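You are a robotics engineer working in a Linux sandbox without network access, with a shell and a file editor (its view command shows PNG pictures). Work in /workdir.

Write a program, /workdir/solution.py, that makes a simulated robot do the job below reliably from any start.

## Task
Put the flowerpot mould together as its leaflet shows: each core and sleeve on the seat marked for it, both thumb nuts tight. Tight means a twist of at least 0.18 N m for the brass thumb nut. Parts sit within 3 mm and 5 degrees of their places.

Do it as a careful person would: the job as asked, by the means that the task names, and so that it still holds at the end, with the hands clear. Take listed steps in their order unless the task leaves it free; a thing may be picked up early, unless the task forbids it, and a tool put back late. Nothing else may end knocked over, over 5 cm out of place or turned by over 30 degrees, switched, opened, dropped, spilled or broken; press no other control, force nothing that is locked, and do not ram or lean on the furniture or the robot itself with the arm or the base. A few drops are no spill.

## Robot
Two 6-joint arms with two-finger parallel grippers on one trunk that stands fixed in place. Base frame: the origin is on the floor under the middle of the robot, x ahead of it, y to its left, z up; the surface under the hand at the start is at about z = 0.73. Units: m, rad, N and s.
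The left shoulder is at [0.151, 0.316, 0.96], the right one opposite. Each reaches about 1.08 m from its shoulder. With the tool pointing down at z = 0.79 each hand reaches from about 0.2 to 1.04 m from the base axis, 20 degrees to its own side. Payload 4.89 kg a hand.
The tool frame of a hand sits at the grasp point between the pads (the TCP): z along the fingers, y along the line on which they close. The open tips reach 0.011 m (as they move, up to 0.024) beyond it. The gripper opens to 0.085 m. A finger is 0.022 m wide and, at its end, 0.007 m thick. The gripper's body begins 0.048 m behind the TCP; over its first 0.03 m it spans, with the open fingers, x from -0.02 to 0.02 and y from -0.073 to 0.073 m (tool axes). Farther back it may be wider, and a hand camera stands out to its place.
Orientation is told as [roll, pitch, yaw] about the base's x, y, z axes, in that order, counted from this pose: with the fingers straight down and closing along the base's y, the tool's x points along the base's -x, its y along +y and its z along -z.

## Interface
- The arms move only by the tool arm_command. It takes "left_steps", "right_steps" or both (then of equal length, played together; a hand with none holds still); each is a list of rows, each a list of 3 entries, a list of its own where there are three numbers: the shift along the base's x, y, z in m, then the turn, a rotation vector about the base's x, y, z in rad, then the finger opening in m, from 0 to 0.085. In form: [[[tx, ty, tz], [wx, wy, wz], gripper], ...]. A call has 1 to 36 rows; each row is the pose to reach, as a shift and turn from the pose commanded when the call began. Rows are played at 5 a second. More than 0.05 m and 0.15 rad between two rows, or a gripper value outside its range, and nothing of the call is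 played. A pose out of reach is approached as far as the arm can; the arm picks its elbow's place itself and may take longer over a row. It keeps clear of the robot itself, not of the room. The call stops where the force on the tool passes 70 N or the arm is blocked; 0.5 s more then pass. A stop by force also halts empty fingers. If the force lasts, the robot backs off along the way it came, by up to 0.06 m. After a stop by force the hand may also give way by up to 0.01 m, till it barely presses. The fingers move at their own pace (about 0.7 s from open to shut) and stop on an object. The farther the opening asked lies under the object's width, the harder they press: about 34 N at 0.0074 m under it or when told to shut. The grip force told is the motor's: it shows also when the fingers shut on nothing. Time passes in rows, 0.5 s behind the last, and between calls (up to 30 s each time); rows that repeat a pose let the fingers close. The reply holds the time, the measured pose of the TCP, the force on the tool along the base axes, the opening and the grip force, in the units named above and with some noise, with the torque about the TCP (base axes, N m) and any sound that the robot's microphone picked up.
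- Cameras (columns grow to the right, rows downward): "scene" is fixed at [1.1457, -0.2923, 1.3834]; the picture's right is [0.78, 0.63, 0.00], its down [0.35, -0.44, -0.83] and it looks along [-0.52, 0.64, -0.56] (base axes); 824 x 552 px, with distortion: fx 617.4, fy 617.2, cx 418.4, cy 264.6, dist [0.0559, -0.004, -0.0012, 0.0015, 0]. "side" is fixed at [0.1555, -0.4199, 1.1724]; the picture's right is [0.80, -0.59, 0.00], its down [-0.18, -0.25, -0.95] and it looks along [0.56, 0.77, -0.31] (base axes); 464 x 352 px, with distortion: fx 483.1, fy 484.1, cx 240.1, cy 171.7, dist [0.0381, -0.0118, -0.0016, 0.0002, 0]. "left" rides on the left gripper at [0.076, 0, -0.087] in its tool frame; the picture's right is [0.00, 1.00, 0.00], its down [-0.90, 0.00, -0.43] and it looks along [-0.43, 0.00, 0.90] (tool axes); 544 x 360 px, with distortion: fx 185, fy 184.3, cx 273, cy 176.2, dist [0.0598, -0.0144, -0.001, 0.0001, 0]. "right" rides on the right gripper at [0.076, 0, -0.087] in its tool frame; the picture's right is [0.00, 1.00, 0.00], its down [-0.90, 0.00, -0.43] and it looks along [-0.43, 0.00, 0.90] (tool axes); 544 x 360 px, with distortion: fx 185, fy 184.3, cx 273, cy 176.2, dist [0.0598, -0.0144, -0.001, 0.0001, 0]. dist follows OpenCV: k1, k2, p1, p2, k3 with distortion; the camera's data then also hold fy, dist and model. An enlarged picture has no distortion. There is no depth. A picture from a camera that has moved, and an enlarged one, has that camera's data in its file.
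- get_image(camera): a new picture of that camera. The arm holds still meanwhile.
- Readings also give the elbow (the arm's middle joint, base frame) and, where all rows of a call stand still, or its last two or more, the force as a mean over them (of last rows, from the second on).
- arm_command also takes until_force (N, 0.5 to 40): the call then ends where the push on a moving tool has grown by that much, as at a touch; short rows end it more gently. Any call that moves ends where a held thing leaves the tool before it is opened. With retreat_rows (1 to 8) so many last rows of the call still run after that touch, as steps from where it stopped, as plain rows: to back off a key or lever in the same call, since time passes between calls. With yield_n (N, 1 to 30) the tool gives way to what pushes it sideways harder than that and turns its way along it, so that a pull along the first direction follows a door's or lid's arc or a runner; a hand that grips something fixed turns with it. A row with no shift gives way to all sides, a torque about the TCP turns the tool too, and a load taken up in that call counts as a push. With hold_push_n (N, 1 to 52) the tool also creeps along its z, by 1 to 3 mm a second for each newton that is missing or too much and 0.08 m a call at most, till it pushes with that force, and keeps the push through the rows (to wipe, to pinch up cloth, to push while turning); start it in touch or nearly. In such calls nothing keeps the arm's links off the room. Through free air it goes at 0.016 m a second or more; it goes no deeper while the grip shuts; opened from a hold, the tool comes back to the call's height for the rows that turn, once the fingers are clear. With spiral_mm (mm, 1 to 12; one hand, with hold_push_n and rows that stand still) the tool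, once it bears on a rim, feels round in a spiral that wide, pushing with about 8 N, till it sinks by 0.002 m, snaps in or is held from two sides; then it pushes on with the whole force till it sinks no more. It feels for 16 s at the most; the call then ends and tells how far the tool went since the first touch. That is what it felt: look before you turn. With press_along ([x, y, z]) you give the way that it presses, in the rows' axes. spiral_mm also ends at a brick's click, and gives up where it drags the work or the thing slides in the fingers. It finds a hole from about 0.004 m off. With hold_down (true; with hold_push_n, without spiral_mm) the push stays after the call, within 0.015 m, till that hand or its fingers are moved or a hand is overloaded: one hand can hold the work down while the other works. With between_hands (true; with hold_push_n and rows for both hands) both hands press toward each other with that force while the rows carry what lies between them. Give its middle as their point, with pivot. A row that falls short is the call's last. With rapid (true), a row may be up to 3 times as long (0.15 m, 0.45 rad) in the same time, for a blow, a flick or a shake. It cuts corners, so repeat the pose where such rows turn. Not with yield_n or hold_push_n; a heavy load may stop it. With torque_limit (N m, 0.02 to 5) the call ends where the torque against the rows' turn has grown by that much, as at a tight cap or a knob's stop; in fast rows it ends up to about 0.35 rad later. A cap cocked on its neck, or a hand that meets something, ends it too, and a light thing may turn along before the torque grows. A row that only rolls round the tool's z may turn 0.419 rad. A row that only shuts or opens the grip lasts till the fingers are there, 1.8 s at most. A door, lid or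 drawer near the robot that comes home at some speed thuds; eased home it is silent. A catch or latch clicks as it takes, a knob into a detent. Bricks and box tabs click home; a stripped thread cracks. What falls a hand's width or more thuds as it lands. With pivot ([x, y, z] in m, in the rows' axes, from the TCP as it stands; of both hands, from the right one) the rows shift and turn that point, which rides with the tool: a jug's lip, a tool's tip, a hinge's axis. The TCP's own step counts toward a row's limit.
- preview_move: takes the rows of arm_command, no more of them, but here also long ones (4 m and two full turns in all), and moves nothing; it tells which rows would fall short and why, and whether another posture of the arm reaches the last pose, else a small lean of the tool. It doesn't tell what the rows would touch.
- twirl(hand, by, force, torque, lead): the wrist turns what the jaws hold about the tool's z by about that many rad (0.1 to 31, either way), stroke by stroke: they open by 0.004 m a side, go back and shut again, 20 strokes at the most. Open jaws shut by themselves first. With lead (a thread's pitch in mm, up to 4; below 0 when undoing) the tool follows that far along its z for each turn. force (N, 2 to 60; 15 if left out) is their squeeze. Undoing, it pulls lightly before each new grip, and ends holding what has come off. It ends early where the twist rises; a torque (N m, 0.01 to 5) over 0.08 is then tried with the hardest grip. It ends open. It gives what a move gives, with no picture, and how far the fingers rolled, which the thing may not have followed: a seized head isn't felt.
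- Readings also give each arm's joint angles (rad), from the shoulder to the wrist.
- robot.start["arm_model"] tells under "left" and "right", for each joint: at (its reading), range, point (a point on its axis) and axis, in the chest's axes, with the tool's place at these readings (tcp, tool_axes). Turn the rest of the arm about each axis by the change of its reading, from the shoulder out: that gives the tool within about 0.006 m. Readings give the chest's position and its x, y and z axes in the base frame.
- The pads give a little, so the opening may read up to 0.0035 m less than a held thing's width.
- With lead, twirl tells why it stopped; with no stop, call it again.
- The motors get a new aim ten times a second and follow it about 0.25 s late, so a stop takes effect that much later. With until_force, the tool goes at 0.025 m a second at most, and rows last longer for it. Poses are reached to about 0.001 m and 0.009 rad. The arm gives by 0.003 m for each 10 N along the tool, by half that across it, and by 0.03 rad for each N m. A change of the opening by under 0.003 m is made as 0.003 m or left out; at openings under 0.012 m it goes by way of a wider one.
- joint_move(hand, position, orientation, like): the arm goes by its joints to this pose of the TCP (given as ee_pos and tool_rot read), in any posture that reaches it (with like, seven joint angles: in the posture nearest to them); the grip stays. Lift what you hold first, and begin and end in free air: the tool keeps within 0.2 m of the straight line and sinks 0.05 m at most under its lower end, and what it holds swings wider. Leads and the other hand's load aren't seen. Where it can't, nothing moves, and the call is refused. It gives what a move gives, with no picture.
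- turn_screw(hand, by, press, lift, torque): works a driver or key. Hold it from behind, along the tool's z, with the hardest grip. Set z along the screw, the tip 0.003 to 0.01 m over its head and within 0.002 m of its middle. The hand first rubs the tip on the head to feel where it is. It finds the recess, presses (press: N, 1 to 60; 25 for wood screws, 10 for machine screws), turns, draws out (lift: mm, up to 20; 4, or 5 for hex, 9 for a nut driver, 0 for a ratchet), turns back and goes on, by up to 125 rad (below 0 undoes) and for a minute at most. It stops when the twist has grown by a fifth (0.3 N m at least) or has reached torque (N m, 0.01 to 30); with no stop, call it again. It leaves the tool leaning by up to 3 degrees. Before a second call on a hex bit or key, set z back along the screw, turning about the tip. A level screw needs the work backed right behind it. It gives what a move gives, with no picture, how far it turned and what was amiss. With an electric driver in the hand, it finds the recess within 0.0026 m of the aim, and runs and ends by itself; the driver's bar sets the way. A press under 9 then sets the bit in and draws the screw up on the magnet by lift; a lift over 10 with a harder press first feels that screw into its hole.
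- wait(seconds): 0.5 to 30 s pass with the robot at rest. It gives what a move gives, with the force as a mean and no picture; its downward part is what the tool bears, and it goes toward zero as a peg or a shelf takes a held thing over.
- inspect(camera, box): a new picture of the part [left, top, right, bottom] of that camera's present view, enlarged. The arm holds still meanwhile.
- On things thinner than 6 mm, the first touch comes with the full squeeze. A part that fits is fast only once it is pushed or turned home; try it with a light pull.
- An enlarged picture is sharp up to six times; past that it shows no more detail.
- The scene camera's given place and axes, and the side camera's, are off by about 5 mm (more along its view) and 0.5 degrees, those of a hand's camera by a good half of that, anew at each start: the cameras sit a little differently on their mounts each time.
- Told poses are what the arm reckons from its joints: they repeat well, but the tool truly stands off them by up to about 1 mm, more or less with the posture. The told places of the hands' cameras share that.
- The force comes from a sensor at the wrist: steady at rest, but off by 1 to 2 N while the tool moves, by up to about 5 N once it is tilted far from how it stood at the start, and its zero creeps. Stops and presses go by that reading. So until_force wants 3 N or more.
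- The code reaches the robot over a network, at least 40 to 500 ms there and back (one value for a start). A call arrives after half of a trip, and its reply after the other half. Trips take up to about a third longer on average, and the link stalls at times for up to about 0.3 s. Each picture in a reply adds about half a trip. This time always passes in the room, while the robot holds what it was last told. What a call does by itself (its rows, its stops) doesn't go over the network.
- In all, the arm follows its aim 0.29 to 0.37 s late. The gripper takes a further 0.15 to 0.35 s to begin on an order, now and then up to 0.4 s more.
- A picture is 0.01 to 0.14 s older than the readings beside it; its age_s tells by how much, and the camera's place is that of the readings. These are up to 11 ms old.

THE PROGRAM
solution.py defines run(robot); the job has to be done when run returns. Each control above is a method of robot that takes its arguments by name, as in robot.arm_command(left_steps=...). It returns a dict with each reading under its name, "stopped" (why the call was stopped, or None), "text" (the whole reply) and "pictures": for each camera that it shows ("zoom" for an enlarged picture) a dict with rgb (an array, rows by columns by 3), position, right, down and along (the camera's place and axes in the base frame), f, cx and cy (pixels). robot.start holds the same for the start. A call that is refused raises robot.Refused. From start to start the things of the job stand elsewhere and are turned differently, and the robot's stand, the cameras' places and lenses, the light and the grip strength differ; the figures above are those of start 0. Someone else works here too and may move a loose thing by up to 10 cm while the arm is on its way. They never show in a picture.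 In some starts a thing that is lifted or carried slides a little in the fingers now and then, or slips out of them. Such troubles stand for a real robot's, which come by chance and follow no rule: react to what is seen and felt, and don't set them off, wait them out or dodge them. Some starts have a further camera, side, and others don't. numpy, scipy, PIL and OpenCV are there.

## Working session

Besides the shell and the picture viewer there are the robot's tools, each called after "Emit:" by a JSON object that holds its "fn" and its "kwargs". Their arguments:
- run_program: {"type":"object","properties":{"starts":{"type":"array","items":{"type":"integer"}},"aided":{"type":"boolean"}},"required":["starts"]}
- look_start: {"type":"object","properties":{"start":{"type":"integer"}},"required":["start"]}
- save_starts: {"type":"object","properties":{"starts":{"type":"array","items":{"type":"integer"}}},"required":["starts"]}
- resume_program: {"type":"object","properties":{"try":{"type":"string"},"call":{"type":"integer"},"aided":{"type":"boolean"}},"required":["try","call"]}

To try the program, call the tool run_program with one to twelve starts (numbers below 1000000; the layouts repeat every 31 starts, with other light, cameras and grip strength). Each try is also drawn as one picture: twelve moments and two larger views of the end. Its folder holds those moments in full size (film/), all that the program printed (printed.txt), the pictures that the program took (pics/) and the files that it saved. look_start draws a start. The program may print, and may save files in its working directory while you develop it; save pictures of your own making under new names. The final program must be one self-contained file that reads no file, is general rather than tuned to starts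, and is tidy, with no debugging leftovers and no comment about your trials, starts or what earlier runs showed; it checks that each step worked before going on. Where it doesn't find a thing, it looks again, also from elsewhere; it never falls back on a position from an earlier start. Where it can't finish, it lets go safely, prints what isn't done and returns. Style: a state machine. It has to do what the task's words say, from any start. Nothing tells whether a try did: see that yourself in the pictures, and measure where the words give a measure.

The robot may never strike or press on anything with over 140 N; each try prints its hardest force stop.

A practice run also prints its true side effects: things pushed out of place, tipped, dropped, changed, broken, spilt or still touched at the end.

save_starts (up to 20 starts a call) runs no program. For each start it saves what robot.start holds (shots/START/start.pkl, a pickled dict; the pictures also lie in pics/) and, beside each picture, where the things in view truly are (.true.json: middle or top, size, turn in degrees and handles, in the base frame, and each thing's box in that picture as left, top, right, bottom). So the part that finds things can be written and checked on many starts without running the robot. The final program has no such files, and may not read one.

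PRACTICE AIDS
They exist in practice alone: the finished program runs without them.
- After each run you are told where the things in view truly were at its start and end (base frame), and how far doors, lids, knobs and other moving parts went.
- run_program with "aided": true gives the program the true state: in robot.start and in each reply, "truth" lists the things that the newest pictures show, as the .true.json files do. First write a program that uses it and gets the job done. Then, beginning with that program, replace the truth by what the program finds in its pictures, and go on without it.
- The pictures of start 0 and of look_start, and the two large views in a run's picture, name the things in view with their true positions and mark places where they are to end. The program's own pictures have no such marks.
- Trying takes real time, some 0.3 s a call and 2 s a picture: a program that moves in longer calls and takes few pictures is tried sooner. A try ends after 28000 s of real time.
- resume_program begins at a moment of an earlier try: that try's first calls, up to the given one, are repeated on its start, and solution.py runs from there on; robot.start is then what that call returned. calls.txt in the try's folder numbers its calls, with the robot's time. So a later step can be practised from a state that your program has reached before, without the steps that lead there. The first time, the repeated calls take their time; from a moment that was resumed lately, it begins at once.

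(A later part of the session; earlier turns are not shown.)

View /workdir/dev/sheet6.png

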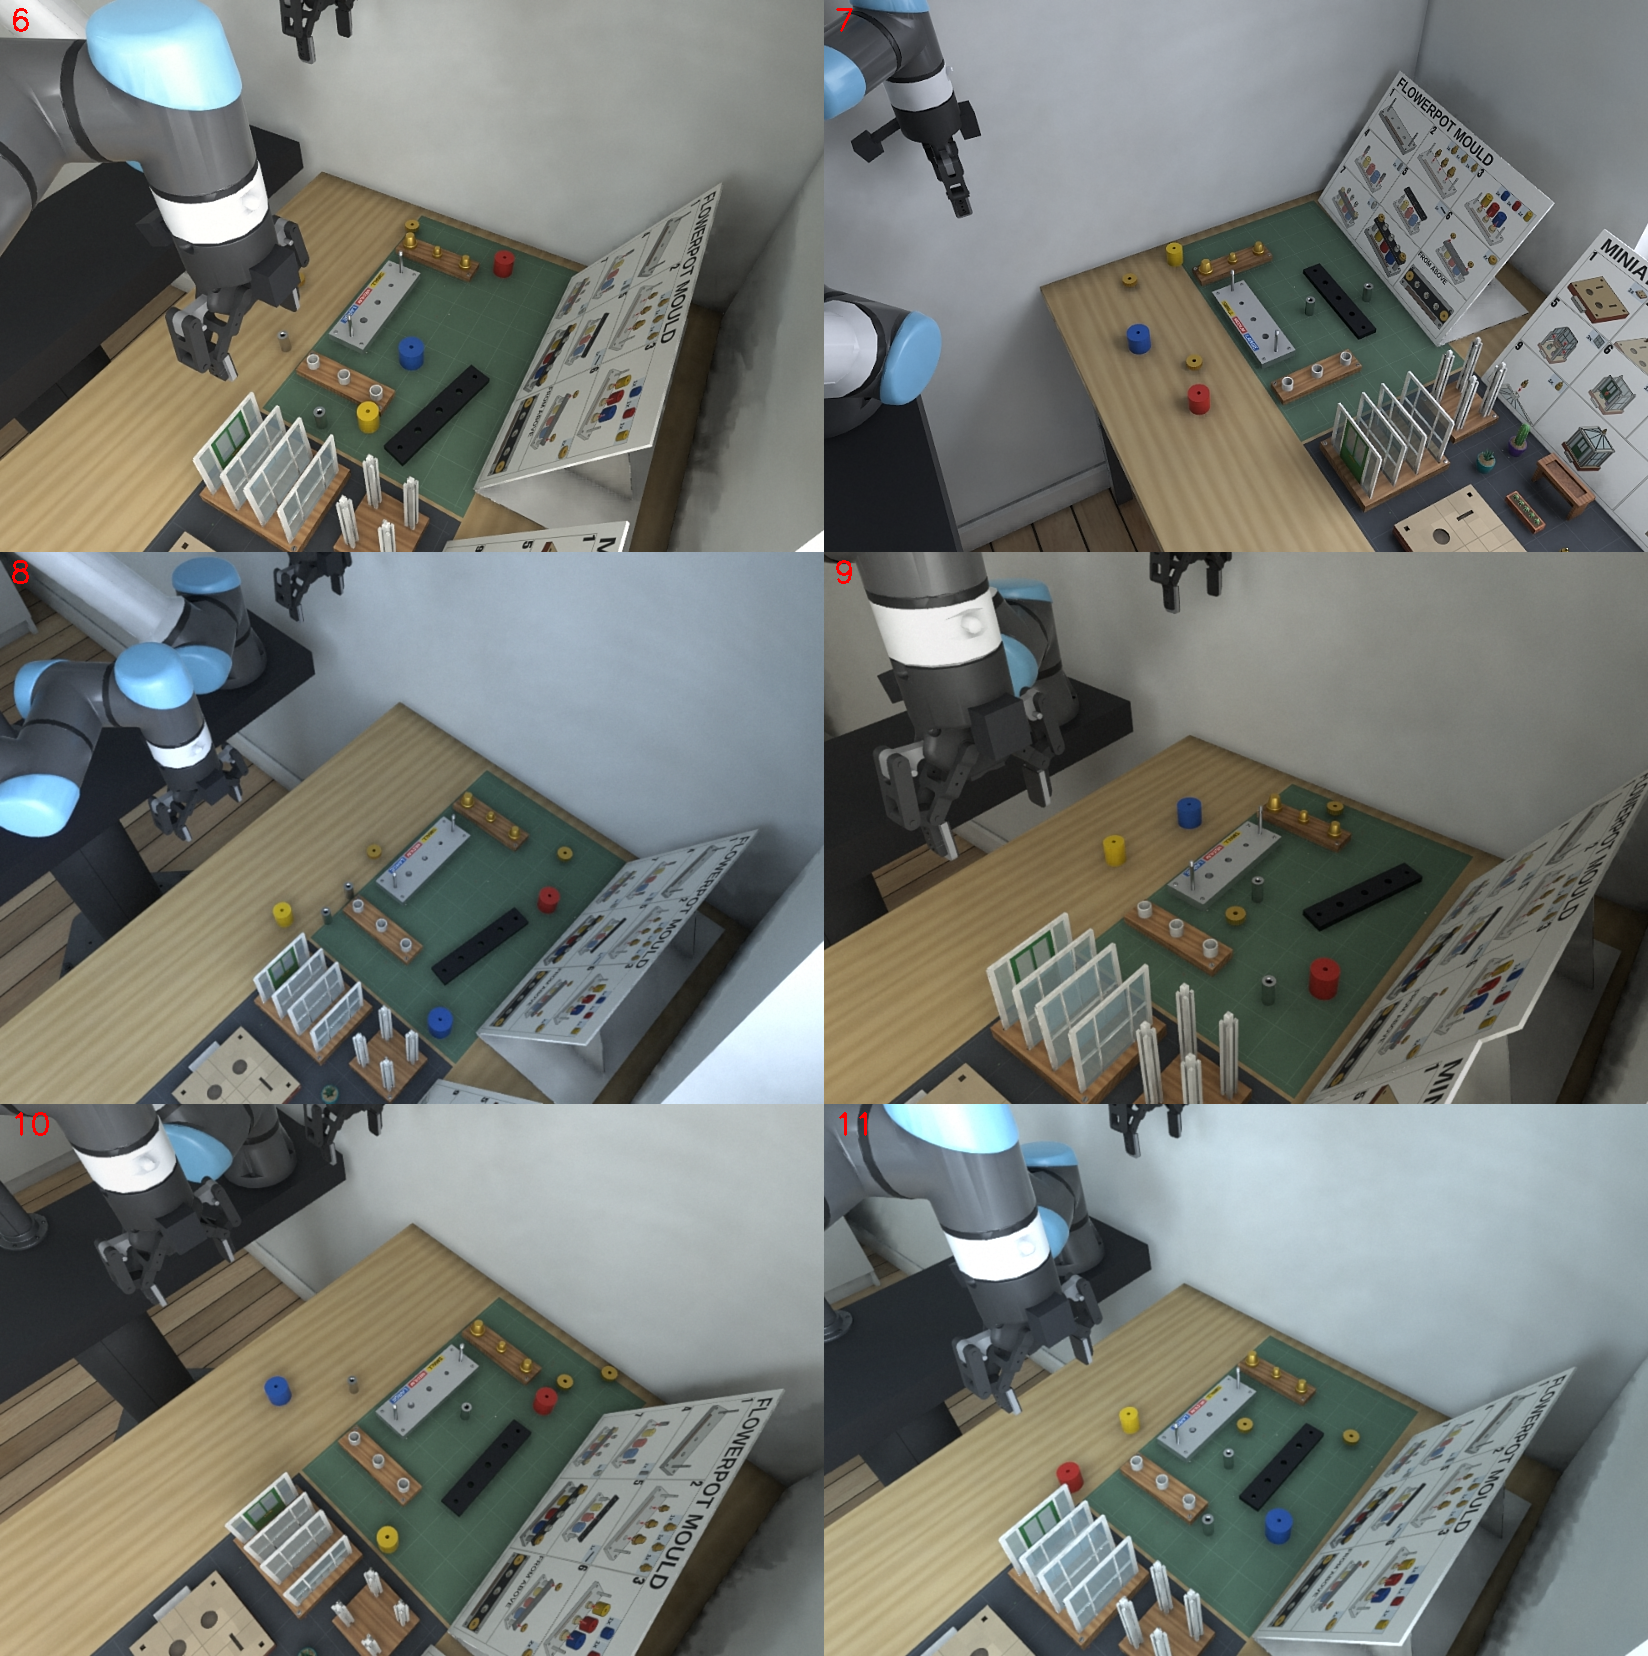

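```bash
cd /workdir; cat > solution.py <<'E'
import numpy as np, cv2
def run(robot):
    print(dir(robot))
    for b in ([440,0,790,290],[470,0,610,94],[560,10,700,104],[640,50,780,144],[440,55,580,149],[520,80,660,174],[600,120,740,214],[430,105,570,199],[480,130,620,224],[550,170,690,264],[320,230,470,360],[300,180,420,260],[420,310,550,400],[420,190,560,310]):
        r=robot.inspect(camera='scene',box=b)
        print(b,r.keys(),{k:(v if k!='rgb' else v.shape) for k,v in r['pictures']['zoom'].items()})
    print(r['text'])
E
```

```text
(no output)
```

Emit:
{"fn": "run_program", "kwargs": {"starts": [1]}}

```text
start 1: the program ran to its end; ended at 7 s after 14 calls; force stops 0; side effects: none; picture: runs/004_start1/film.png
truly, at the start (base frame, m): small brass core middle [0.533, 0.55, 0.748], turned -90.0 degrees; yellow mould sleeve middle [0.634, 0.275, 0.747], turned -150.0 degrees; white pouring cup middle [0.478, 0.255, 0.745], turned -90.0 degrees; medium brass core middle [0.588, 0.55, 0.749], turned -90.0 degrees; red mould sleeve middle [0.714, 0.373, 0.747], turned 95.0 degrees; white pouring cup middle [0.533, 0.255, 0.745], turned -90.0 degrees; large brass core middle [0.478, 0.55, 0.751], turned -90.0 degrees; blue mould sleeve middle [0.331, 0.222, 0.747], turned 54.0 degrees; white pouring cup middle [0.588, 0.255, 0.745], turned -90.0 degrees; black clamp bar middle [0.645, 0.409, 0.735], turned -102.0 degrees; steel spacer middle [0.688, 0.599, 0.747], turned 131.0 degrees; steel spacer middle [0.562, 0.451, 0.747], turned -46.0 degrees; brass thumb nut middle [0.372, 0.428, 0.737], turned 132.0 degrees; brass thumb nut middle [0.553, 0.619, 0.737], turned 123.0 degrees; glazed wall pane middle [0.561, 0.085, 0.789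], turned -90.0 degrees; glazed wall pane middle [0.525, 0.085, 0.789], turned -90.0 degrees
truly, at the end (base frame, m): small brass core middle [0.533, 0.55, 0.748], turned -90.0 degrees; yellow mould sleeve middle [0.634, 0.275, 0.747], turned -150.0 degrees; white pouring cup middle [0.478, 0.255, 0.745], turned -90.0 degrees; medium brass core middle [0.588, 0.55, 0.749], turned -90.0 degrees; red mould sleeve middle [0.714, 0.373, 0.747], turned 95.0 degrees; white pouring cup middle [0.533, 0.255, 0.745], turned -90.0 degrees; large brass core middle [0.478, 0.55, 0.751], turned -90.0 degrees; blue mould sleeve middle [0.331, 0.222, 0.747], turned 54.0 degrees; white pouring cup middle [0.588, 0.255, 0.745], turned -90.0 degrees; black clamp bar middle [0.645, 0.409, 0.735], turned -102.0 degrees; steel spacer middle [0.688, 0.599, 0.747], turned 131.0 degrees; steel spacer middle [0.562, 0.451, 0.747], turned -46.0 degrees; brass thumb nut middle [0.372, 0.428, 0.737], turned 132.0 degrees; brass thumb nut middle [0.553, 0.619, 0.737], turned 123.0 degrees; glazed wall pane middle [0.561, 0.085, 0.789], turned -90.0 degrees; glazed wall pane middle [0.525, 0.085, 0.789], turned -90.0 degrees
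97]), 'right': array([ 0.7912, -0.6115,  0.    ]), 'down': array([-0.47  , -0.6081, -0.6398]), 'along': array([ 0.3913,  0.5062, -0.7686]), 'f': 4243.4, 'cx': -63.8, 'cy': 931.8, 'age_s': 0.062, 'rgb': (549, 824, 3)}
[480, 130, 620, 224] dict_keys(['stopped', 'text', '5.85 times; it has an f, cx and cy of its own', 'pictures']) {'position': array([ 0.1611, -0.0968,  1.5397]), 'right': array([ 0.7912, -0.6115,  0.    ]), 'down': array([-0.47  , -0.6081, -0.6398]), 'along': array([ 0.3913,  0.5062, -0.7686]), 'f': 4239.7, 'cx': -354.1, 'cy': 785.4, 'age_s': 0.081, 'rgb': (549, 824, 3)}
[550, 170, 690, 264] dict_keys(['stopped', 'text', '5.86 times; it has an f, cx and cy of its own', 'pictures']) {'position': array([ 0.1611, -0.0968,  1.5397]), 'right': array([ 0.7912, -0.6115,  0.    ]), 'down': array([-0.47  , -0.6081, -0.6398]), 'along': array([ 0.3913,  0.5062, -0.7686]), 'f': 4247.2, 'cx': -761.2, 'cy': 552.2, 'age_s': 0.06, 'rgb': (549, 824, 3)}
[320, 230, 470, 360] dict_keys(['stopped', 'text', '4.23 times; it has an f, cx and cy of its own', 'pictures']) {'position': array([ 0.1611, -0.0968,  1.5397]), 'right': array([ 0.7912, -0.6115,  0.    ]), 'down': array([-0.47  , -0.6081, -0.6398]), 'along': array([ 0.3913,  0.5062, -0.7686]), 'f': 3061.7, 'cx': 510.7, 'cy': 146.2, 'age_s': 0.048, 'rgb': (549, 824, 3)}
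[300, 180, 420, 260] dict_keys(['stopped', 'text', '6.87 times; it has an f, cx and cy of its own', 'pictures']) {'position': array([ 0.1611, -0.0968,  1.5397]), 'right': array([ 0.7912, -0.6115,  0.    ]), 'down': array([-0.47  , -0.6081, -0.6398]), 'along': array([ 0.3913,  0.5062, -0.7686]), 'f': 4976.4, 'cx': 812.9, 'cy': 580.7, 'age_s': 0.047, 'rgb': (549, 824, 3)}
[420, 310, 550, 400] dict_keys(['stopped', 'text', '6.11 times; it has an f, cx and cy of its own', 'pictures']) {'position': array([ 0.1611, -0.0968,  1.5397]), 'right': array([ 0.7912, -0.6115,  0.    ]), 'down': array([-0.47  , -0.6081, -0.6398]), 'along': array([ 0.3913,  0.5062, -0.7686]), 'f': 4428.1, 'cx': 6.0, 'cy': -277.3, 'age_s': 0.102, 'rgb': (549, 824, 3)}
[420, 190, 560, 310] dict_keys(['stopped', 'text', '4.58 times; it has an f, cx and cy of its own', 'pictures']) {'position': array([ 0.1611, -0.0968,  1.5397]), 'right': array([ 0.7912, -0.6115,  0.    ]), 'down': array([-0.47  , -0.6081, -0.6398]), 'along': array([ 0.3913,  0.5062, -0.7686]), 'f': 3316.4, 'cx': 85.3, 'cy': 341.2, 'age_s': 0.101, 'rgb': (549, 824, 3)}
4.58 times; it has an f, cx and cy of its own
```

```bash
cd /workdir; ls -R runs/004_start1 | head -70; head -c 1500 runs/004_start1/printed.txt; cat runs/004_start1/calls.txt; cat > dev/mont.py <<'E'
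import sys,cv2,numpy as np
out=sys.argv[1]; cols=int(sys.argv[2]); w=int(sys.argv[3])
ims=[cv2.imread(f) for f in sys.argv[4:]]
h=int(w*ims[0].shape[0]/ims[0].shape[1])
res=[]
for f,i in zip(sys.argv[4:],ims):
    i=cv2.resize(i,(w,h),interpolation=cv2.INTER_AREA if i.shape[1]>w else cv2.INTER_CUBIC)
    cv2.putText(i,f.split('/')[-1][:-4],(4,14),0,0.45,(255,0,255),1); res.append(i)
while len(res)%cols: res.append(np.zeros_like(res[0]))
cv2.imwrite(out,np.vstack([np.hstack(res[j:j+cols]) for j in range(0,len(res),cols)]))
E
python3 dev/mont.py dev/m.png 3 620 $(ls runs/004_start1/pics/*zoom.png | head -10 | tail -9); python3 dev/mont.py dev/m2.png 2 824 $(ls runs/004_start1/pics/*zoom.png | tail -4)
```

```text
runs/004_start1:
calls.txt
film
film.png
pics
printed.txt
solution.py

runs/004_start1/film:
00_0s.png
01_0s.png
02_0s.png
03_5s.png
04_5s.png
05_5s.png
06_5s.png
07_5s.png
08_5s.png
09_7s.png
10_7s.png
11_7s.png

runs/004_start1/pics:
000_left.json
000_left.png
000_right.json
000_right.png
000_scene.json
000_scene.png
000_side.json
000_side.png
001_zoom.json
001_zoom.png
002_zoom.json
002_zoom.png
003_zoom.json
003_zoom.png
004_zoom.json
004_zoom.png
005_zoom.json
005_zoom.png
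006_zoom.json
006_zoom.png
007_zoom.json
007_zoom.png
008_zoom.json
008_zoom.png
009_zoom.json
009_zoom.png
010_zoom.json
010_zoom.png
011_zoom.json
011_zoom.png
013_zoom.json
013_zoom.png
014_zoom.json
014_zoom.png
015_zoom.json
015_zoom.png
['Refused', '__class__', '__delattr__', '__dict__', '__dir__', '__doc__', '__eq__', '__firstlineno__', '__format__', '__ge__', '__getattr__', '__getattribute__', '__getstate__', '__gt__', '__hash__', '__init__', '__init_subclass__', '__le__', '__lt__', '__module__', '__ne__', '__new__', '__reduce__', '__reduce_ex__', '__repr__', '__setattr__', '__sizeof__', '__static_attributes__', '__str__', '__subclasshook__', '__weakref__', '_answer', '_n', 'start']
[440, 0, 790, 290] dict_keys(['stopped', 'text', '1.91 times; it has an f, cx and cy of its own', 'pictures']) {'position': array([ 0.1611, -0.0968,  1.5397]), 'right': array([ 0.7912, -0.6115,  0.    ]), 'down': array([-0.47  , -0.6081, -0.6398]), 'along': array([ 0.3913,  0.5062, -0.7686]), 'f': 1383.0, 'cx': 42.5, 'cy': 500.8, 'age_s': 0.101, 'rgb': (549, 824, 3)}
[470, 0, 610, 94] dict_keys(['stopped', 'text', '5.90 times; it has an f, cx and cy of its own', 'pictures']) {'position': array([ 0.1611, -0.0968,  1.5397]), 'right': array([ 0.7912, -0.6115,  0.    ]), 'down': array([-0.47  , -0.6081, -0.6398]), 'along': array([ 0.3913,  0.5062, -0.7686]), 'f': 4273.8, 'cx': -298.7, 'cy': 1547.3, 'age_s': 0.1, 'rgb': (549, 824, 3)}
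[560, 10, 700, 104] dict_keys(['stopped', 'text', '5.88 times; it has an f, cx and cy of its own', 'pictures']) {'position': array([ 0.1611, -0.0968,  1.5397]), 'right': array([ 0.7912, -0.6115,  0.    ]), 'down': array([-0.47  , -0.6081, -0.6398]), 'along': array([ 0.3913,  0.5062, -0.7686]), 'f': 4251 0.2 s inspect
2 0.8 s inspect
3 1.3 s inspect
4 1.8 s inspect
5 2.3 s inspect
6 2.9 s inspect
7 3.4 s inspect
8 3.9 s inspect
9 4.5 s inspect
10 5.0 s inspect
11 5.5 s inspect
12 6.0 s inspect
13 6.5 s inspect
14 7.1 s inspect
```

View /workdir/dev/m.png

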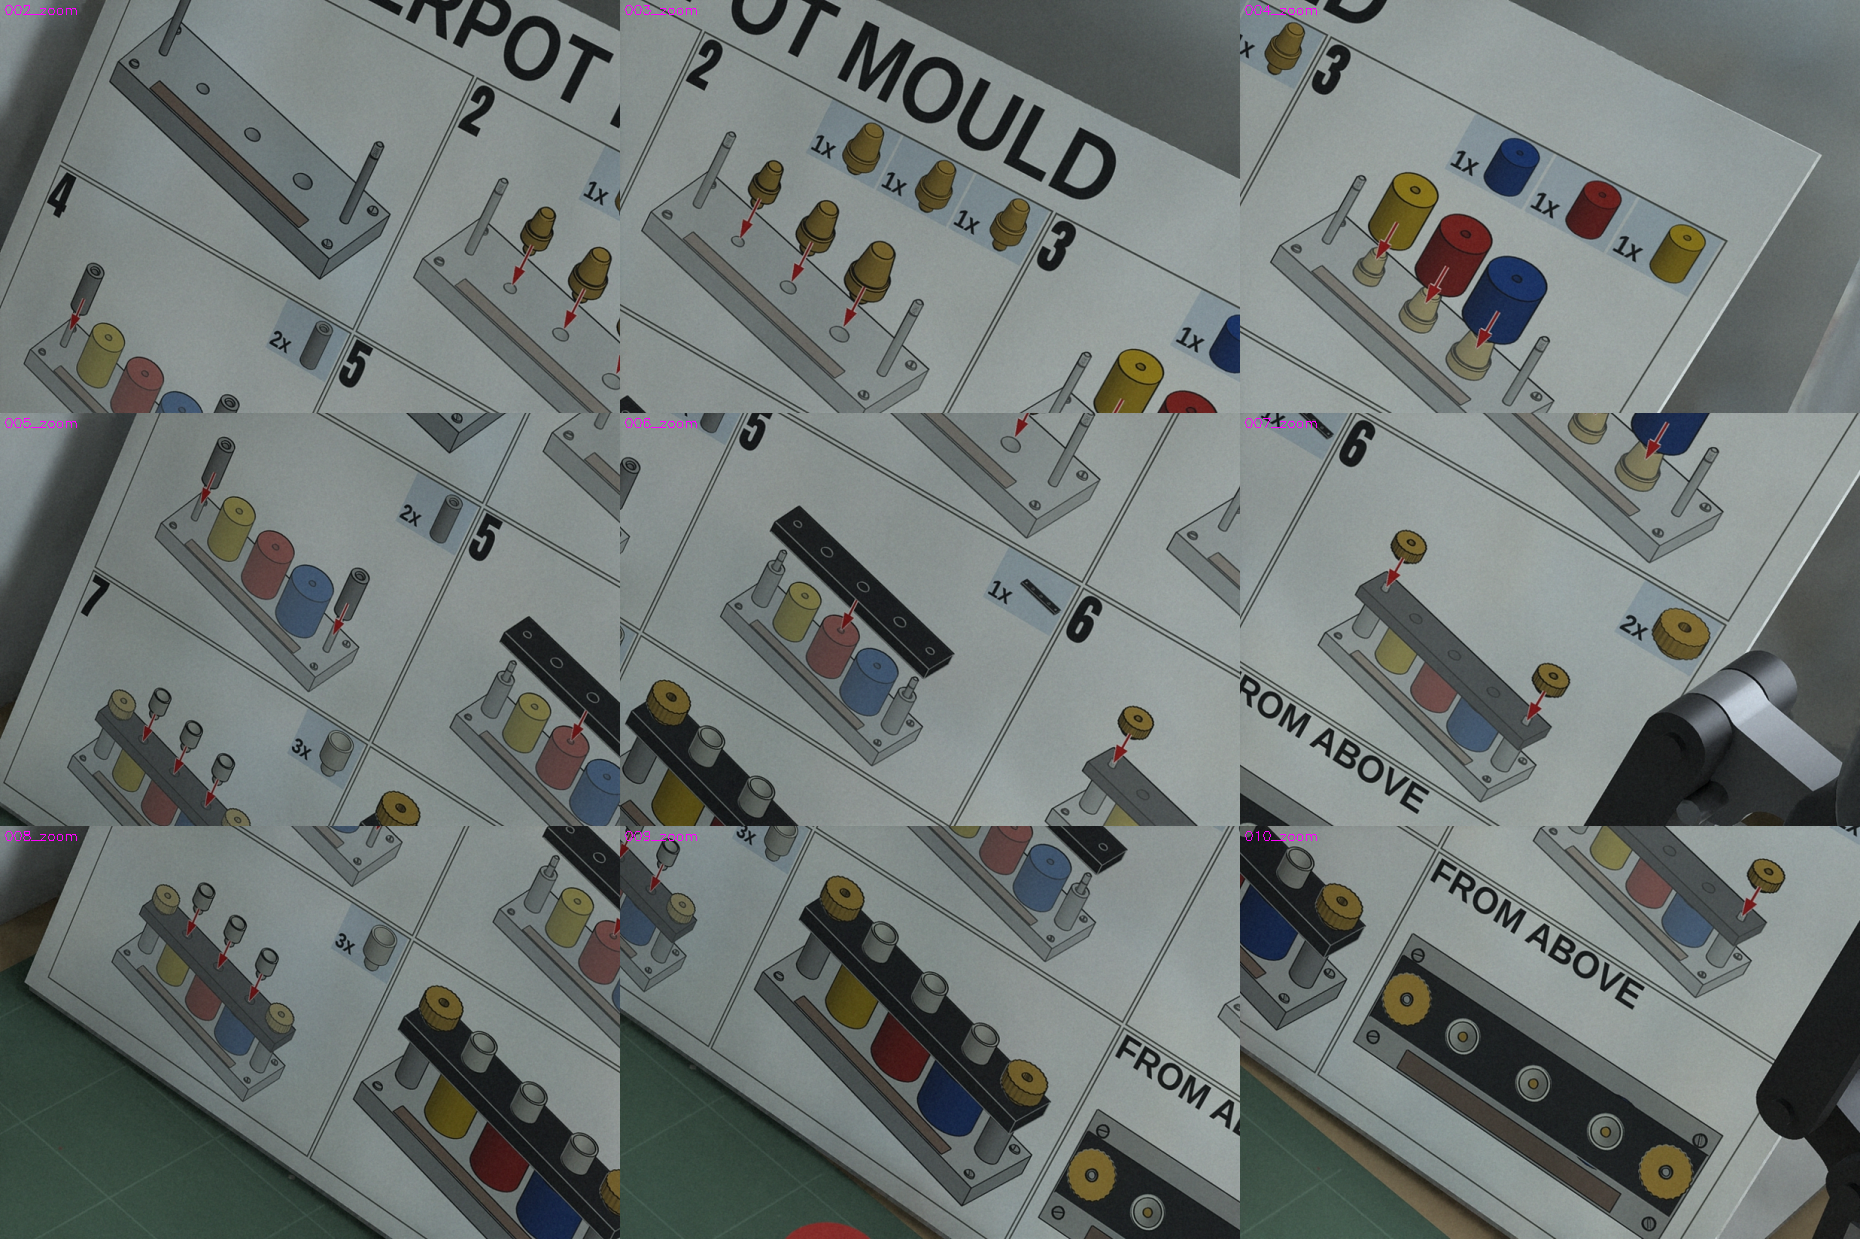

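View /workdir/dev/m2.png

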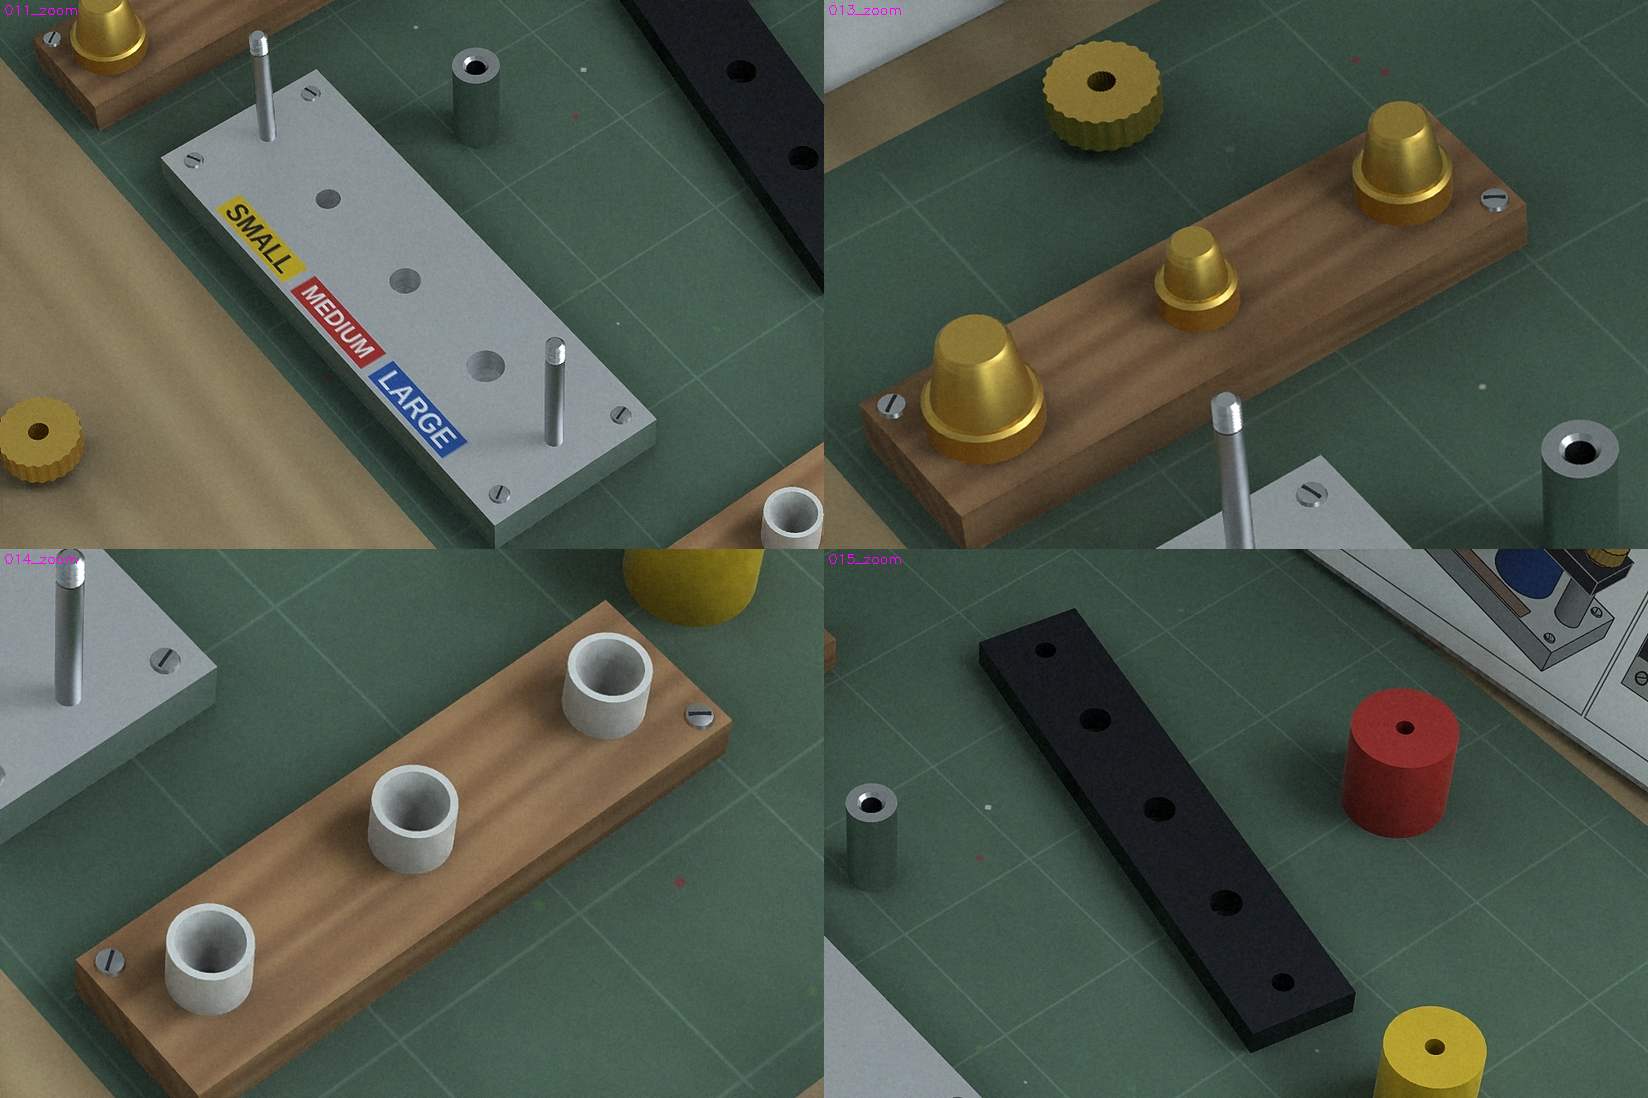

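```bash
cd /workdir; cat > dev/lib0.py <<'E'
import numpy as np, cv2, pickle, time
from scipy.spatial.transform import Rotation as Rot
R0=np.diag([-1.,1.,-1.])
def Rz(a): return Rot.from_rotvec([0,0,a]).as_matrix()
def Ry(a): return Rot.from_rotvec([0,a,0]).as_matrix()
def Rx(a): return Rot.from_rotvec([a,0,0]).as_matrix()
def pose(r,h='left'):
    return np.array(r[h+'_ee_pos']),Rot.from_euler('xyz',r[h+'_tool_rot']).as_matrix()@R0
class Arm:
    def __init__(s,robot,h='left'):
        s.robot=robot;s.h=h;s.r=robot.start;s.g=s.r[h+'_opening'] if s.r[h+'_opening']<0.084 else 0.085;s.log=[]
    def go(s,p,R,g=None,step=0.04,hold=1,**kw):
        p0,Rc=pose(s.r,s.h)
        d=np.array(p)-p0; w=Rot.from_matrix(R@Rc.T).as_rotvec()
        if g is not None: s.g=g
        n=int(max(1,np.ceil(np.linalg.norm(d)/step),np.ceil(np.linalg.norm(w)/0.13)))
        rows=[[list(d*k/n),list(w*k/n),s.g] for k in range(1,n+1)]
        rows+=[rows[-1]]*hold
        t=time.time()
        s.r=s.robot.arm_command(**{s.h+'_steps':rows},**kw)
        p1,R1=pose(s.r,s.h)
        print('go',np.round(p,4),'err',np.round((p1-p)*1000,1),np.round(Rot.from_matrix(R1@R.T).as_rotvec(),4),s.r['stopped'],'F',s.r[s.h+'_ft_force'],'op',s.r[s.h+'_opening'],s.r[s.h+'_gripper_force'],list(s.r.get('pictures',{})),round(time.time()-t,1),'t',s.r['time_s'])
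        return s.r
    def zoom(s,pt,size,cam=None,tag=''):
        cam=cam or s.h
        P=s.r['pictures'].get(cam) or s.robot.start['pictures'][cam]
        d=np.array(pt)-P['position']; z=d@P['along']
        x,y=d@P['right']/z,d@P['down']/z
        k=1+P['dist'][0]*(x*x+y*y)+P['dist'][1]*(x*x+y*y)**2
        u=P['cx']+P['f']*x*k; v=P['cy']+P['f']*y*k
        H,W=P['rgb'].shape[:2]
        hw=min(W/2,size/2*P['f']/z); hh=hw*H/W
        u=np.clip(u,hw,W-hw); v=np.clip(v,hh,H-hh)
        t=time.time()
        r=s.robot.inspect(camera=cam,box=[int(round(a)) for a in (u-hw,v-hh,u+hw,v+hh)])
        s.log.append(dict(tag=tag,cam=cam,pic=r['pictures']['zoom'],state={k:v for k,v in s.r.items() if k!='pictures'}))
        print('zoom',tag,r['text'],round(time.time()-t,1))
        return r['pictures']['zoom']
E
cat dev/lib0.py > solution.py; cat >> solution.py <<'E'
def run(robot):
    L=Arm(robot); Rr=Arm(robot,'right')
    Rr.go([0.45,-0.35,1.08],R0)
    print(Rr.r['text']); print(Rr.r.keys())
    c=np.array([0.49,0.405,0.745])
    L.go([0.55,0.40,1.05],R0)
    print(L.r['text'])
    L.zoom([0.6,0.4,0.73],0.6,tag='survey')
    L.go([0.65,0.40,1.05],Ry(0.44)@R0)
    L.zoom([0.6,0.4,0.73],0.6,tag='survey')
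    for yaw,z,dx,dy in [(0,0.90,0.0,0),(0,0.84,0.02,0),(0,0.84,0.02,0.075),(0,0.84,0.02,-0.075),(1.57,0.86,0,0),(3.0,0.86,0,0),(1.57,0.90,0,0),(0,0.90,0.05,0),(-1.2,0.86,0,0)]:
        L.go([c[0]+dx,c[1]+dy,z],Rz(yaw)@R0)
        L.zoom(c,0.24,tag='plate')
        print(L.r['left_joint angles'])
    L.go([0.45,0.4,0.90],R0,g=0.03)
    L.zoom(pose(L.r)[0],0.1,tag='fingers')
    L.zoom(pose(L.r)[0]+[0,0,0.08],0.4,cam='side',tag='gripper')
    L.zoom(pose(L.r)[0]+[0,0,0.08],0.4,cam='scene',tag='gripper')
    L.go([0.45,0.4,0.90],R0,g=0.0,hold=4)
    L.zoom(pose(L.r)[0],0.1,tag='fingers')
    pickle.dump(L.log,open('log.pkl','wb'))
E
```

```text
(no output)
```

Emit:
{"fn": "run_program", "kwargs": {"starts": [1]}}

```text
start 1: the program ran to its end; ended at 45 s after 29 calls; force stops 0; side effects: none; picture: runs/005_start1/film.png
truly, at the start (base frame, m): small brass core middle [0.533, 0.55, 0.748], turned -90.0 degrees; yellow mould sleeve middle [0.634, 0.275, 0.747], turned -150.0 degrees; white pouring cup middle [0.478, 0.255, 0.745], turned -90.0 degrees; medium brass core middle [0.588, 0.55, 0.749], turned -90.0 degrees; red mould sleeve middle [0.714, 0.373, 0.747], turned 95.0 degrees; white pouring cup middle [0.533, 0.255, 0.745], turned -90.0 degrees; large brass core middle [0.478, 0.55, 0.751], turned -90.0 degrees; blue mould sleeve middle [0.331, 0.222, 0.747], turned 54.0 degrees; white pouring cup middle [0.588, 0.255, 0.745], turned -90.0 degrees; black clamp bar middle [0.645, 0.409, 0.735], turned -102.0 degrees; steel spacer middle [0.688, 0.599, 0.747], turned 131.0 degrees; steel spacer middle [0.562, 0.451, 0.747], turned -46.0 degrees; brass thumb nut middle [0.372, 0.428, 0.737], turned 132.0 degrees; brass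 thumb nut middle [0.553, 0.619, 0.737], turned 123.0 degrees; glazed wall pane middle [0.561, 0.085, 0.789], turned -90.0 degrees; glazed wall pane middle [0.525, 0.085, 0.789], turned -90.0 degrees
truly, at the end (base frame, m): small brass core middle [0.533, 0.55, 0.748], turned -90.0 degrees; yellow mould sleeve middle [0.634, 0.275, 0.747], turned -150.0 degrees; white pouring cup middle [0.478, 0.255, 0.745], turned -90.0 degrees; medium brass core middle [0.588, 0.55, 0.749], turned -90.0 degrees; red mould sleeve middle [0.714, 0.373, 0.747], turned 95.0 degrees; white pouring cup middle [0.533, 0.255, 0.745], turned -90.0 degrees; large brass core middle [0.478, 0.55, 0.751], turned -90.0 degrees; blue mould sleeve middle [0.331, 0.222, 0.747], turned 54.0 degrees; white pouring cup middle [0.588, 0.255, 0.745], turned -90.0 degrees; black clamp bar middle [0.645, 0.409, 0.735], turned -102.0 degrees; steel spacer middle [0.688, 0.599, 0.747], turned 131.0 degrees; steel spacer middle [0.562, 0.451, 0.747], turned -46.0 degrees; brass thumb nut middle [0.372, 0.428, 0.737], turned 132.0 degrees; brass thumb nut middle [0.553, 0.619, 0.737], turned 123.0 degrees; green door panel middle [0.485, 0.085, 0.789], turned -90.0 degrees; glazed wall pane middle [0.525, 0.085, 0.789], turned -90.0 degrees
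.6] [-0.004 -0.003 -0.   ] None F [0.3, 0.1, 0.0] op 0.0853 0.0 [] 4.0 t 10.8
zoom plate 5.87 times; it has an f, cx and cy of its own 1.9
[-0.284, -0.002, 0.0, 2.239, 2.241, 1.567, -0.284]
go [0.51  0.405 0.84 ] err [ 0.2  0.3 -0.7] [0.004 0.    0.   ] None F [0.1, -0.1, 0.4] op 0.0853 0.1 [] 2.7 t 12.8
zoom plate 5.87 times; it has an f, cx and cy of its own 1.1
[-0.267, 0.175, 0.0, 2.257, 2.433, 1.574, -0.267]
go [0.51 0.48 0.84] err [-0.3 -0.   0.8] [-0.005  0.004  0.   ] None F [0.0, -0.6, -0.2] op 0.0853 0.2 [] 2.4 t 14.8
zoom plate 5.87 times; it has an f, cx and cy of its own 1.1
[-0.433, 0.18, 0.0, 2.241, 2.417, 1.567, -0.435]
go [0.51 0.33 0.84] err [ 0.3 -0.7 -0.4] [ 0.003 -0.002  0.   ] None F [-0.1, 0.4, -0.2] op 0.0853 0.0 [] 2.8 t 17.3
zoom plate 5.87 times; it has an f, cx and cy of its own 1.7
[-0.096, 0.194, 0.0, 2.231, 2.426, 1.574, -0.096]
go [0.49  0.405 0.86 ] err [0.1 0.6 0.2] [-0.004 -0.002  0.003] None F [0.1, -0.5, -0.2] op 0.0853 0.0 [] 5.4 t 21.5
zoom plate 5.87 times; it has an f, cx and cy of its own 1.1
[-0.284, 0.084, 0.0, 2.288, 2.374, 1.567, 1.288]
go [0.49  0.405 0.86 ] err [0.1 0.4 0.1] [-0.0027  0.0095 -0.003 ] None F [-0.2, 0.3, -0.1] op 0.0853 0.1 [] 4.8 t 25.3
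zoom plate 5.87 times; it has an f, cx and cy of its own 1.8
[-0.281, 0.087, 0.0, 2.279, 2.358, 1.573, 2.716]
go [0.49  0.405 0.9  ] err [-0.3 -0.8  0.1] [-0.    -0.002  0.   ] None F [-0.1, 0.2, -0.7] op 0.0853 0.1 [] 5.1 t 29.1
zoom plate 5.87 times; it has an f, cx and cy of its own 1.2
[-0.281, 0.0, 0.0, 2.239, 2.243, 1.571, 1.29]
go [0.54  0.405 0.9  ] err [-0.1  0.3 -0.2] [ 0.002  0.004 -0.001] None F [-0.1, -0.1, 0.0] op 0.0853 0.2 [] 6.2 t 33.4
zoom plate 5.87 times; it has an f, cx and cy of its own 1.7
[-0.251, 0.122, 0.0, 2.107, 2.227, 1.573, -0.253]
go [0.49  0.405 0.86 ] err [0.  0.1 0.1] [-0.0011 -0.0026  0.001 ] None F [0.2, -0.1, 0.1] op 0.0853 0.1 [] 5.5 t 37.1
zoom plate 5.87 times; it has an f, cx and cy of its own 1.1
[-0.283, 0.084, 0.0, 2.288, 2.374, 1.569, -1.482]
go [0.45 0.4  0.9 ] err [ 0.  -0.7 -0.3] [-0.005 -0.002 -0.003] None F [0.0, -0.2, -0.4] op 0.0304 0.1 [] 5.0 t 40.7
zoom fingers 9.40 times; it has an f, cx and cy of its own 2.0
zoom gripper 2.89 times; it has an f, cx and cy of its own 1.6
zoom gripper 2.26 times; it has an f, cx and cy of its own 2.0
go [0.45 0.4  0.9 ] err [-0.1  0.8 -0.3] [-0.     0.005  0.003] None F [0.1, 0.2, -0.1] op 0.0 30.4 [] 3.3 t 44.2
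zoom fingers 9.40 times; it has an f, cx and cy of its own 1.5
```

```bash
cd /workdir; d=$(ls -d runs/* | tail -1); ls $d $d/pics | tr '\n' ' '; cat $d/printed.txt
```

```text
runs/005_start1: calls.txt film film.png log.pkl pics printed.txt solution.py  runs/005_start1/pics: 000_left.json 000_left.png 000_right.json 000_right.png 000_scene.json 000_scene.png 000_side.json 000_side.png 004_zoom.json 004_zoom.png 006_zoom.json 006_zoom.png 009_zoom.json 009_zoom.png 011_zoom.json 011_zoom.png 013_zoom.json 013_zoom.png 016_zoom.json 016_zoom.png 018_zoom.json 018_zoom.png 021_zoom.json 021_zoom.png 023_zoom.json 023_zoom.png 026_zoom.json 026_zoom.png 028_zoom.json 028_zoom.png 031_zoom.json 031_zoom.png 032_zoom.json 032_zoom.png 033_zoom.json 033_zoom.png 035_zoom.json 035_zoom.png go [ 0.45 -0.35  1.08] err [-0.3 -0.3  0. ] [0.004 0.    0.   ] None F [-0.1, 0.4, 0.2] op 0.0853 0.0 [] 4.1 t 3.0
time_s: 3.0
left_ee_pos: [0.3786, 0.4943, 1.1017]
left_tool_rot: [0.0, 0.0, 0.0]
left_ft_force: [0.3, -0.1, 0.0]
left_ft_torque: [0.04, 0.03, -0.01]
left_opening: 0.0853
left_gripper_force: 0.1
left_joint angles: [-0.653, -0.473, 0.0, 2.03, 1.557, 1.571, -0.653]
left_elbow: [-0.0898, 0.2971, 1.338]
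right_ee_pos: [0.4497, -0.3503, 1.08]
right_tool_rot: [0.004, 0.0, 0.0]
right_ft_force: [-0.1, 0.4, 0.2]
right_ft_torque: [-0.07, 0.0, -0.01]
right_opening: 0.0853
right_gripper_force: 0.0
right_joint angles: [-0.169, -0.279, 0.0, 1.969, 1.689, 1.567, -0.169]
right_elbow: [-0.0541, -0.3931, 1.3688]
right joints allow a turn about the tool's z of: [3.142, -2.793]
chest position: [0.0, -0.0001, 0.9601]
chest axes: [[1.0, -0.0001, 0.0], [0.0001, 1.0, 0.0], [0.0, 0.0, 1.0]]
dict_keys(['stopped', 'text', 'time_s', 'left_ee_pos', 'left_tool_rot', 'left_ft_force', 'left_ft_torque', 'left_opening', 'left_gripper_force', 'left_joint angles', 'left_elbow', 'right_ee_pos', 'right_tool_rot', 'right_ft_force', 'right_ft_torque', 'right_opening', 'right_gripper_force', 'right_joint angles', 'right_elbow', "right joints allow a turn about the tool's z of", 'chest position', 'chest axes', 'pictures'])
go [0.55 0.4  1.05] err [ 0.3 -0.3  0.2] [0. 0. 0.] None F [-0.1, 0.4, 0.3] op 0.0853 0.1 [] 3.3 t 5.4
time_s: 5.4
left_ee_pos: [0.5503, 0.3997, 1.0502]
left_tool_rot: [0.0, 0.0, 0.0]
left_ft_force: [-0.1, 0.4, 0.3]
left_ft_torque: [-0.06, -0.02, -0.03]
left_opening: 0.0853
left_gripper_force: 0.1
left_joint angles: [-0.236, -0.021, 0.0, 1.831, 1.81, 1.571, -0.236]
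left_elbow: [0.0529, 0.4109, 1.3851]
right_ee_pos: [0.45, -0.35, 1.0801]
right_tool_rot: [0.002, 0.0, 0.0]
right_ft_force: [-0.1, 0.3, -0.3]
right_ft_torque: [-0.06, 0.0, 0.0]
right_opening: 0.0853
right_gripper_force: 0.1
right_joint angles: [-0.169, -0.278, 0.0, 1.967, 1.689, 1.569, -0.168]
right_elbow: [-0.0541, -0.394, 1.3689]
left joints allow a turn about the tool's z of: [2.793, -3.142]
chest position: [0.0, -0.0001, 0.9601]
chest axes: [[1.0, -0.0001, 0.0], [0.0001, 1.0, 0.0], [0.0, 0.0, 1.0]]
zoom survey 2.67 times; it has an f, cx and cy of its own 1.8
go [0.65 0.4  1.05] err [ 0.2  0.1 -0.5] [ 0.0018  0.002  -0.0009] None F [0.4, -0.6, 0.5] op 0.0853 0.2 [] 3.5 t 7.8
zoom survey 2.67 times; it has an f, cx and cy of its own 1.3
go [0.49  0.405 0.9  ] err [-0.5 -0.1  0.6] [-0.004 -0.003 -0.   ] None F [0.3, 0.1, 0.0] op 0.0853 0.0 [] 4.0 t 10.8
zoom plate 5.87 times; it has an f, cx and cy of its own 1.9
[-0.284, -0.002, 0.0, 2.239, 2.241, 1.567, -0.284]
go [0.51  0.405 0.84 ] err [ 0.2  0.3 -0.7] [0.004 0.    0.   ] None F [0.1, -0.1, 0.4] op 0.0853 0.1 [] 2.7 t 12.8
zoom plate 5.87 times; it has an f, cx and cy of its own 1.1
[-0.267, 0.175, 0.0, 2.257, 2.433, 1.574, -0.267]
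go [0.51 0.48 0.84] err [-0.3 -0.   0.8] [-0.005  0.004  0.   ] None F [0.0, -0.6, -0.2] op 0.0853 0.2 [] 2.4 t 14.8
zoom plate 5.87 times; it has an f, cx and cy of its own 1.1
[-0.433, 0.18, 0.0, 2.241, 2.417, 1.567, -0.435]
go [0.51 0.33 0.84] err [ 0.3 -0.7 -0.4] [ 0.003 -0.002  0.   ] None F [-0.1, 0.4, -0.2] op 0.0853 0.0 [] 2.8 t 17.3
zoom plate 5.87 times; it has an f, cx and cy of its own 1.7
[-0.096, 0.194, 0.0, 2.231, 2.426, 1.574, -0.096]
go [0.49  0.405 0.86 ] err [0.1 0.6 0.2] [-0.004 -0.002  0.003] None F [0.1, -0.5, -0.2] op 0.0853 0.0 [] 5.4 t 21.5
zoom plate 5.87 times; it has an f, cx and cy of its own 1.1
[-0.284, 0.084, 0.0, 2.288, 2.374, 1.567, 1.288]
go [0.49  0.405 0.86 ] err [0.1 0.4 0.1] [-0.0027  0.0095 -0.003 ] None F [-0.2, 0.3, -0.1] op 0.0853 0.1 [] 4.8 t 25.3
zoom plate 5.87 times; it has an f, cx and cy of its own 1.8
[-0.281, 0.087, 0.0, 2.279, 2.358, 1.573, 2.716]
go [0.49  0.405 0.9  ] err [-0.3 -0.8  0.1] [-0.    -0.002  0.   ] None F [-0.1, 0.2, -0.7] op 0.0853 0.1 [] 5.1 t 29.1
zoom plate 5.87 times; it has an f, cx and cy of its own 1.2
[-0.281, 0.0, 0.0, 2.239, 2.243, 1.571, 1.29]
go [0.54  0.405 0.9  ] err [-0.1  0.3 -0.2] [ 0.002  0.004 -0.001] None F [-0.1, -0.1, 0.0] op 0.0853 0.2 [] 6.2 t 33.4
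zoom plate 5.87 times; it has an f, cx and cy of its own 1.7
[-0.251, 0.122, 0.0, 2.107, 2.227, 1.573, -0.253]
go [0.49  0.405 0.86 ] err [0.  0.1 0.1] [-0.0011 -0.0026  0.001 ] None F [0.2, -0.1, 0.1] op 0.0853 0.1 [] 5.5 t 37.1
zoom plate 5.87 times; it has an f, cx and cy of its own 1.1
[-0.283, 0.084, 0.0, 2.288, 2.374, 1.569, -1.482]
go [0.45 0.4  0.9 ] err [ 0.  -0.7 -0.3] [-0.005 -0.002 -0.003] None F [0.0, -0.2, -0.4] op 0.0304 0.1 [] 5.0 t 40.7
zoom fingers 9.40 times; it has an f, cx and cy of its own 2.0
zoom gripper 2.89 times; it has an f, cx and cy of its own 1.6
zoom gripper 2.26 times; it has an f, cx and cy of its own 2.0
go [0.45 0.4  0.9 ] err [-0.1  0.8 -0.3] [-0.     0.005  0.003] None F [0.1, 0.2, -0.1] op 0.0 30.4 [] 3.3 t 44.2
zoom fingers 9.40 times; it has an f, cx and cy of its own 1.5
```

```bash
cd /workdir; python3 dev/mont.py dev/m.png 3 600 runs/005_start1/pics/*zoom.png
```

```text
(no output)
```

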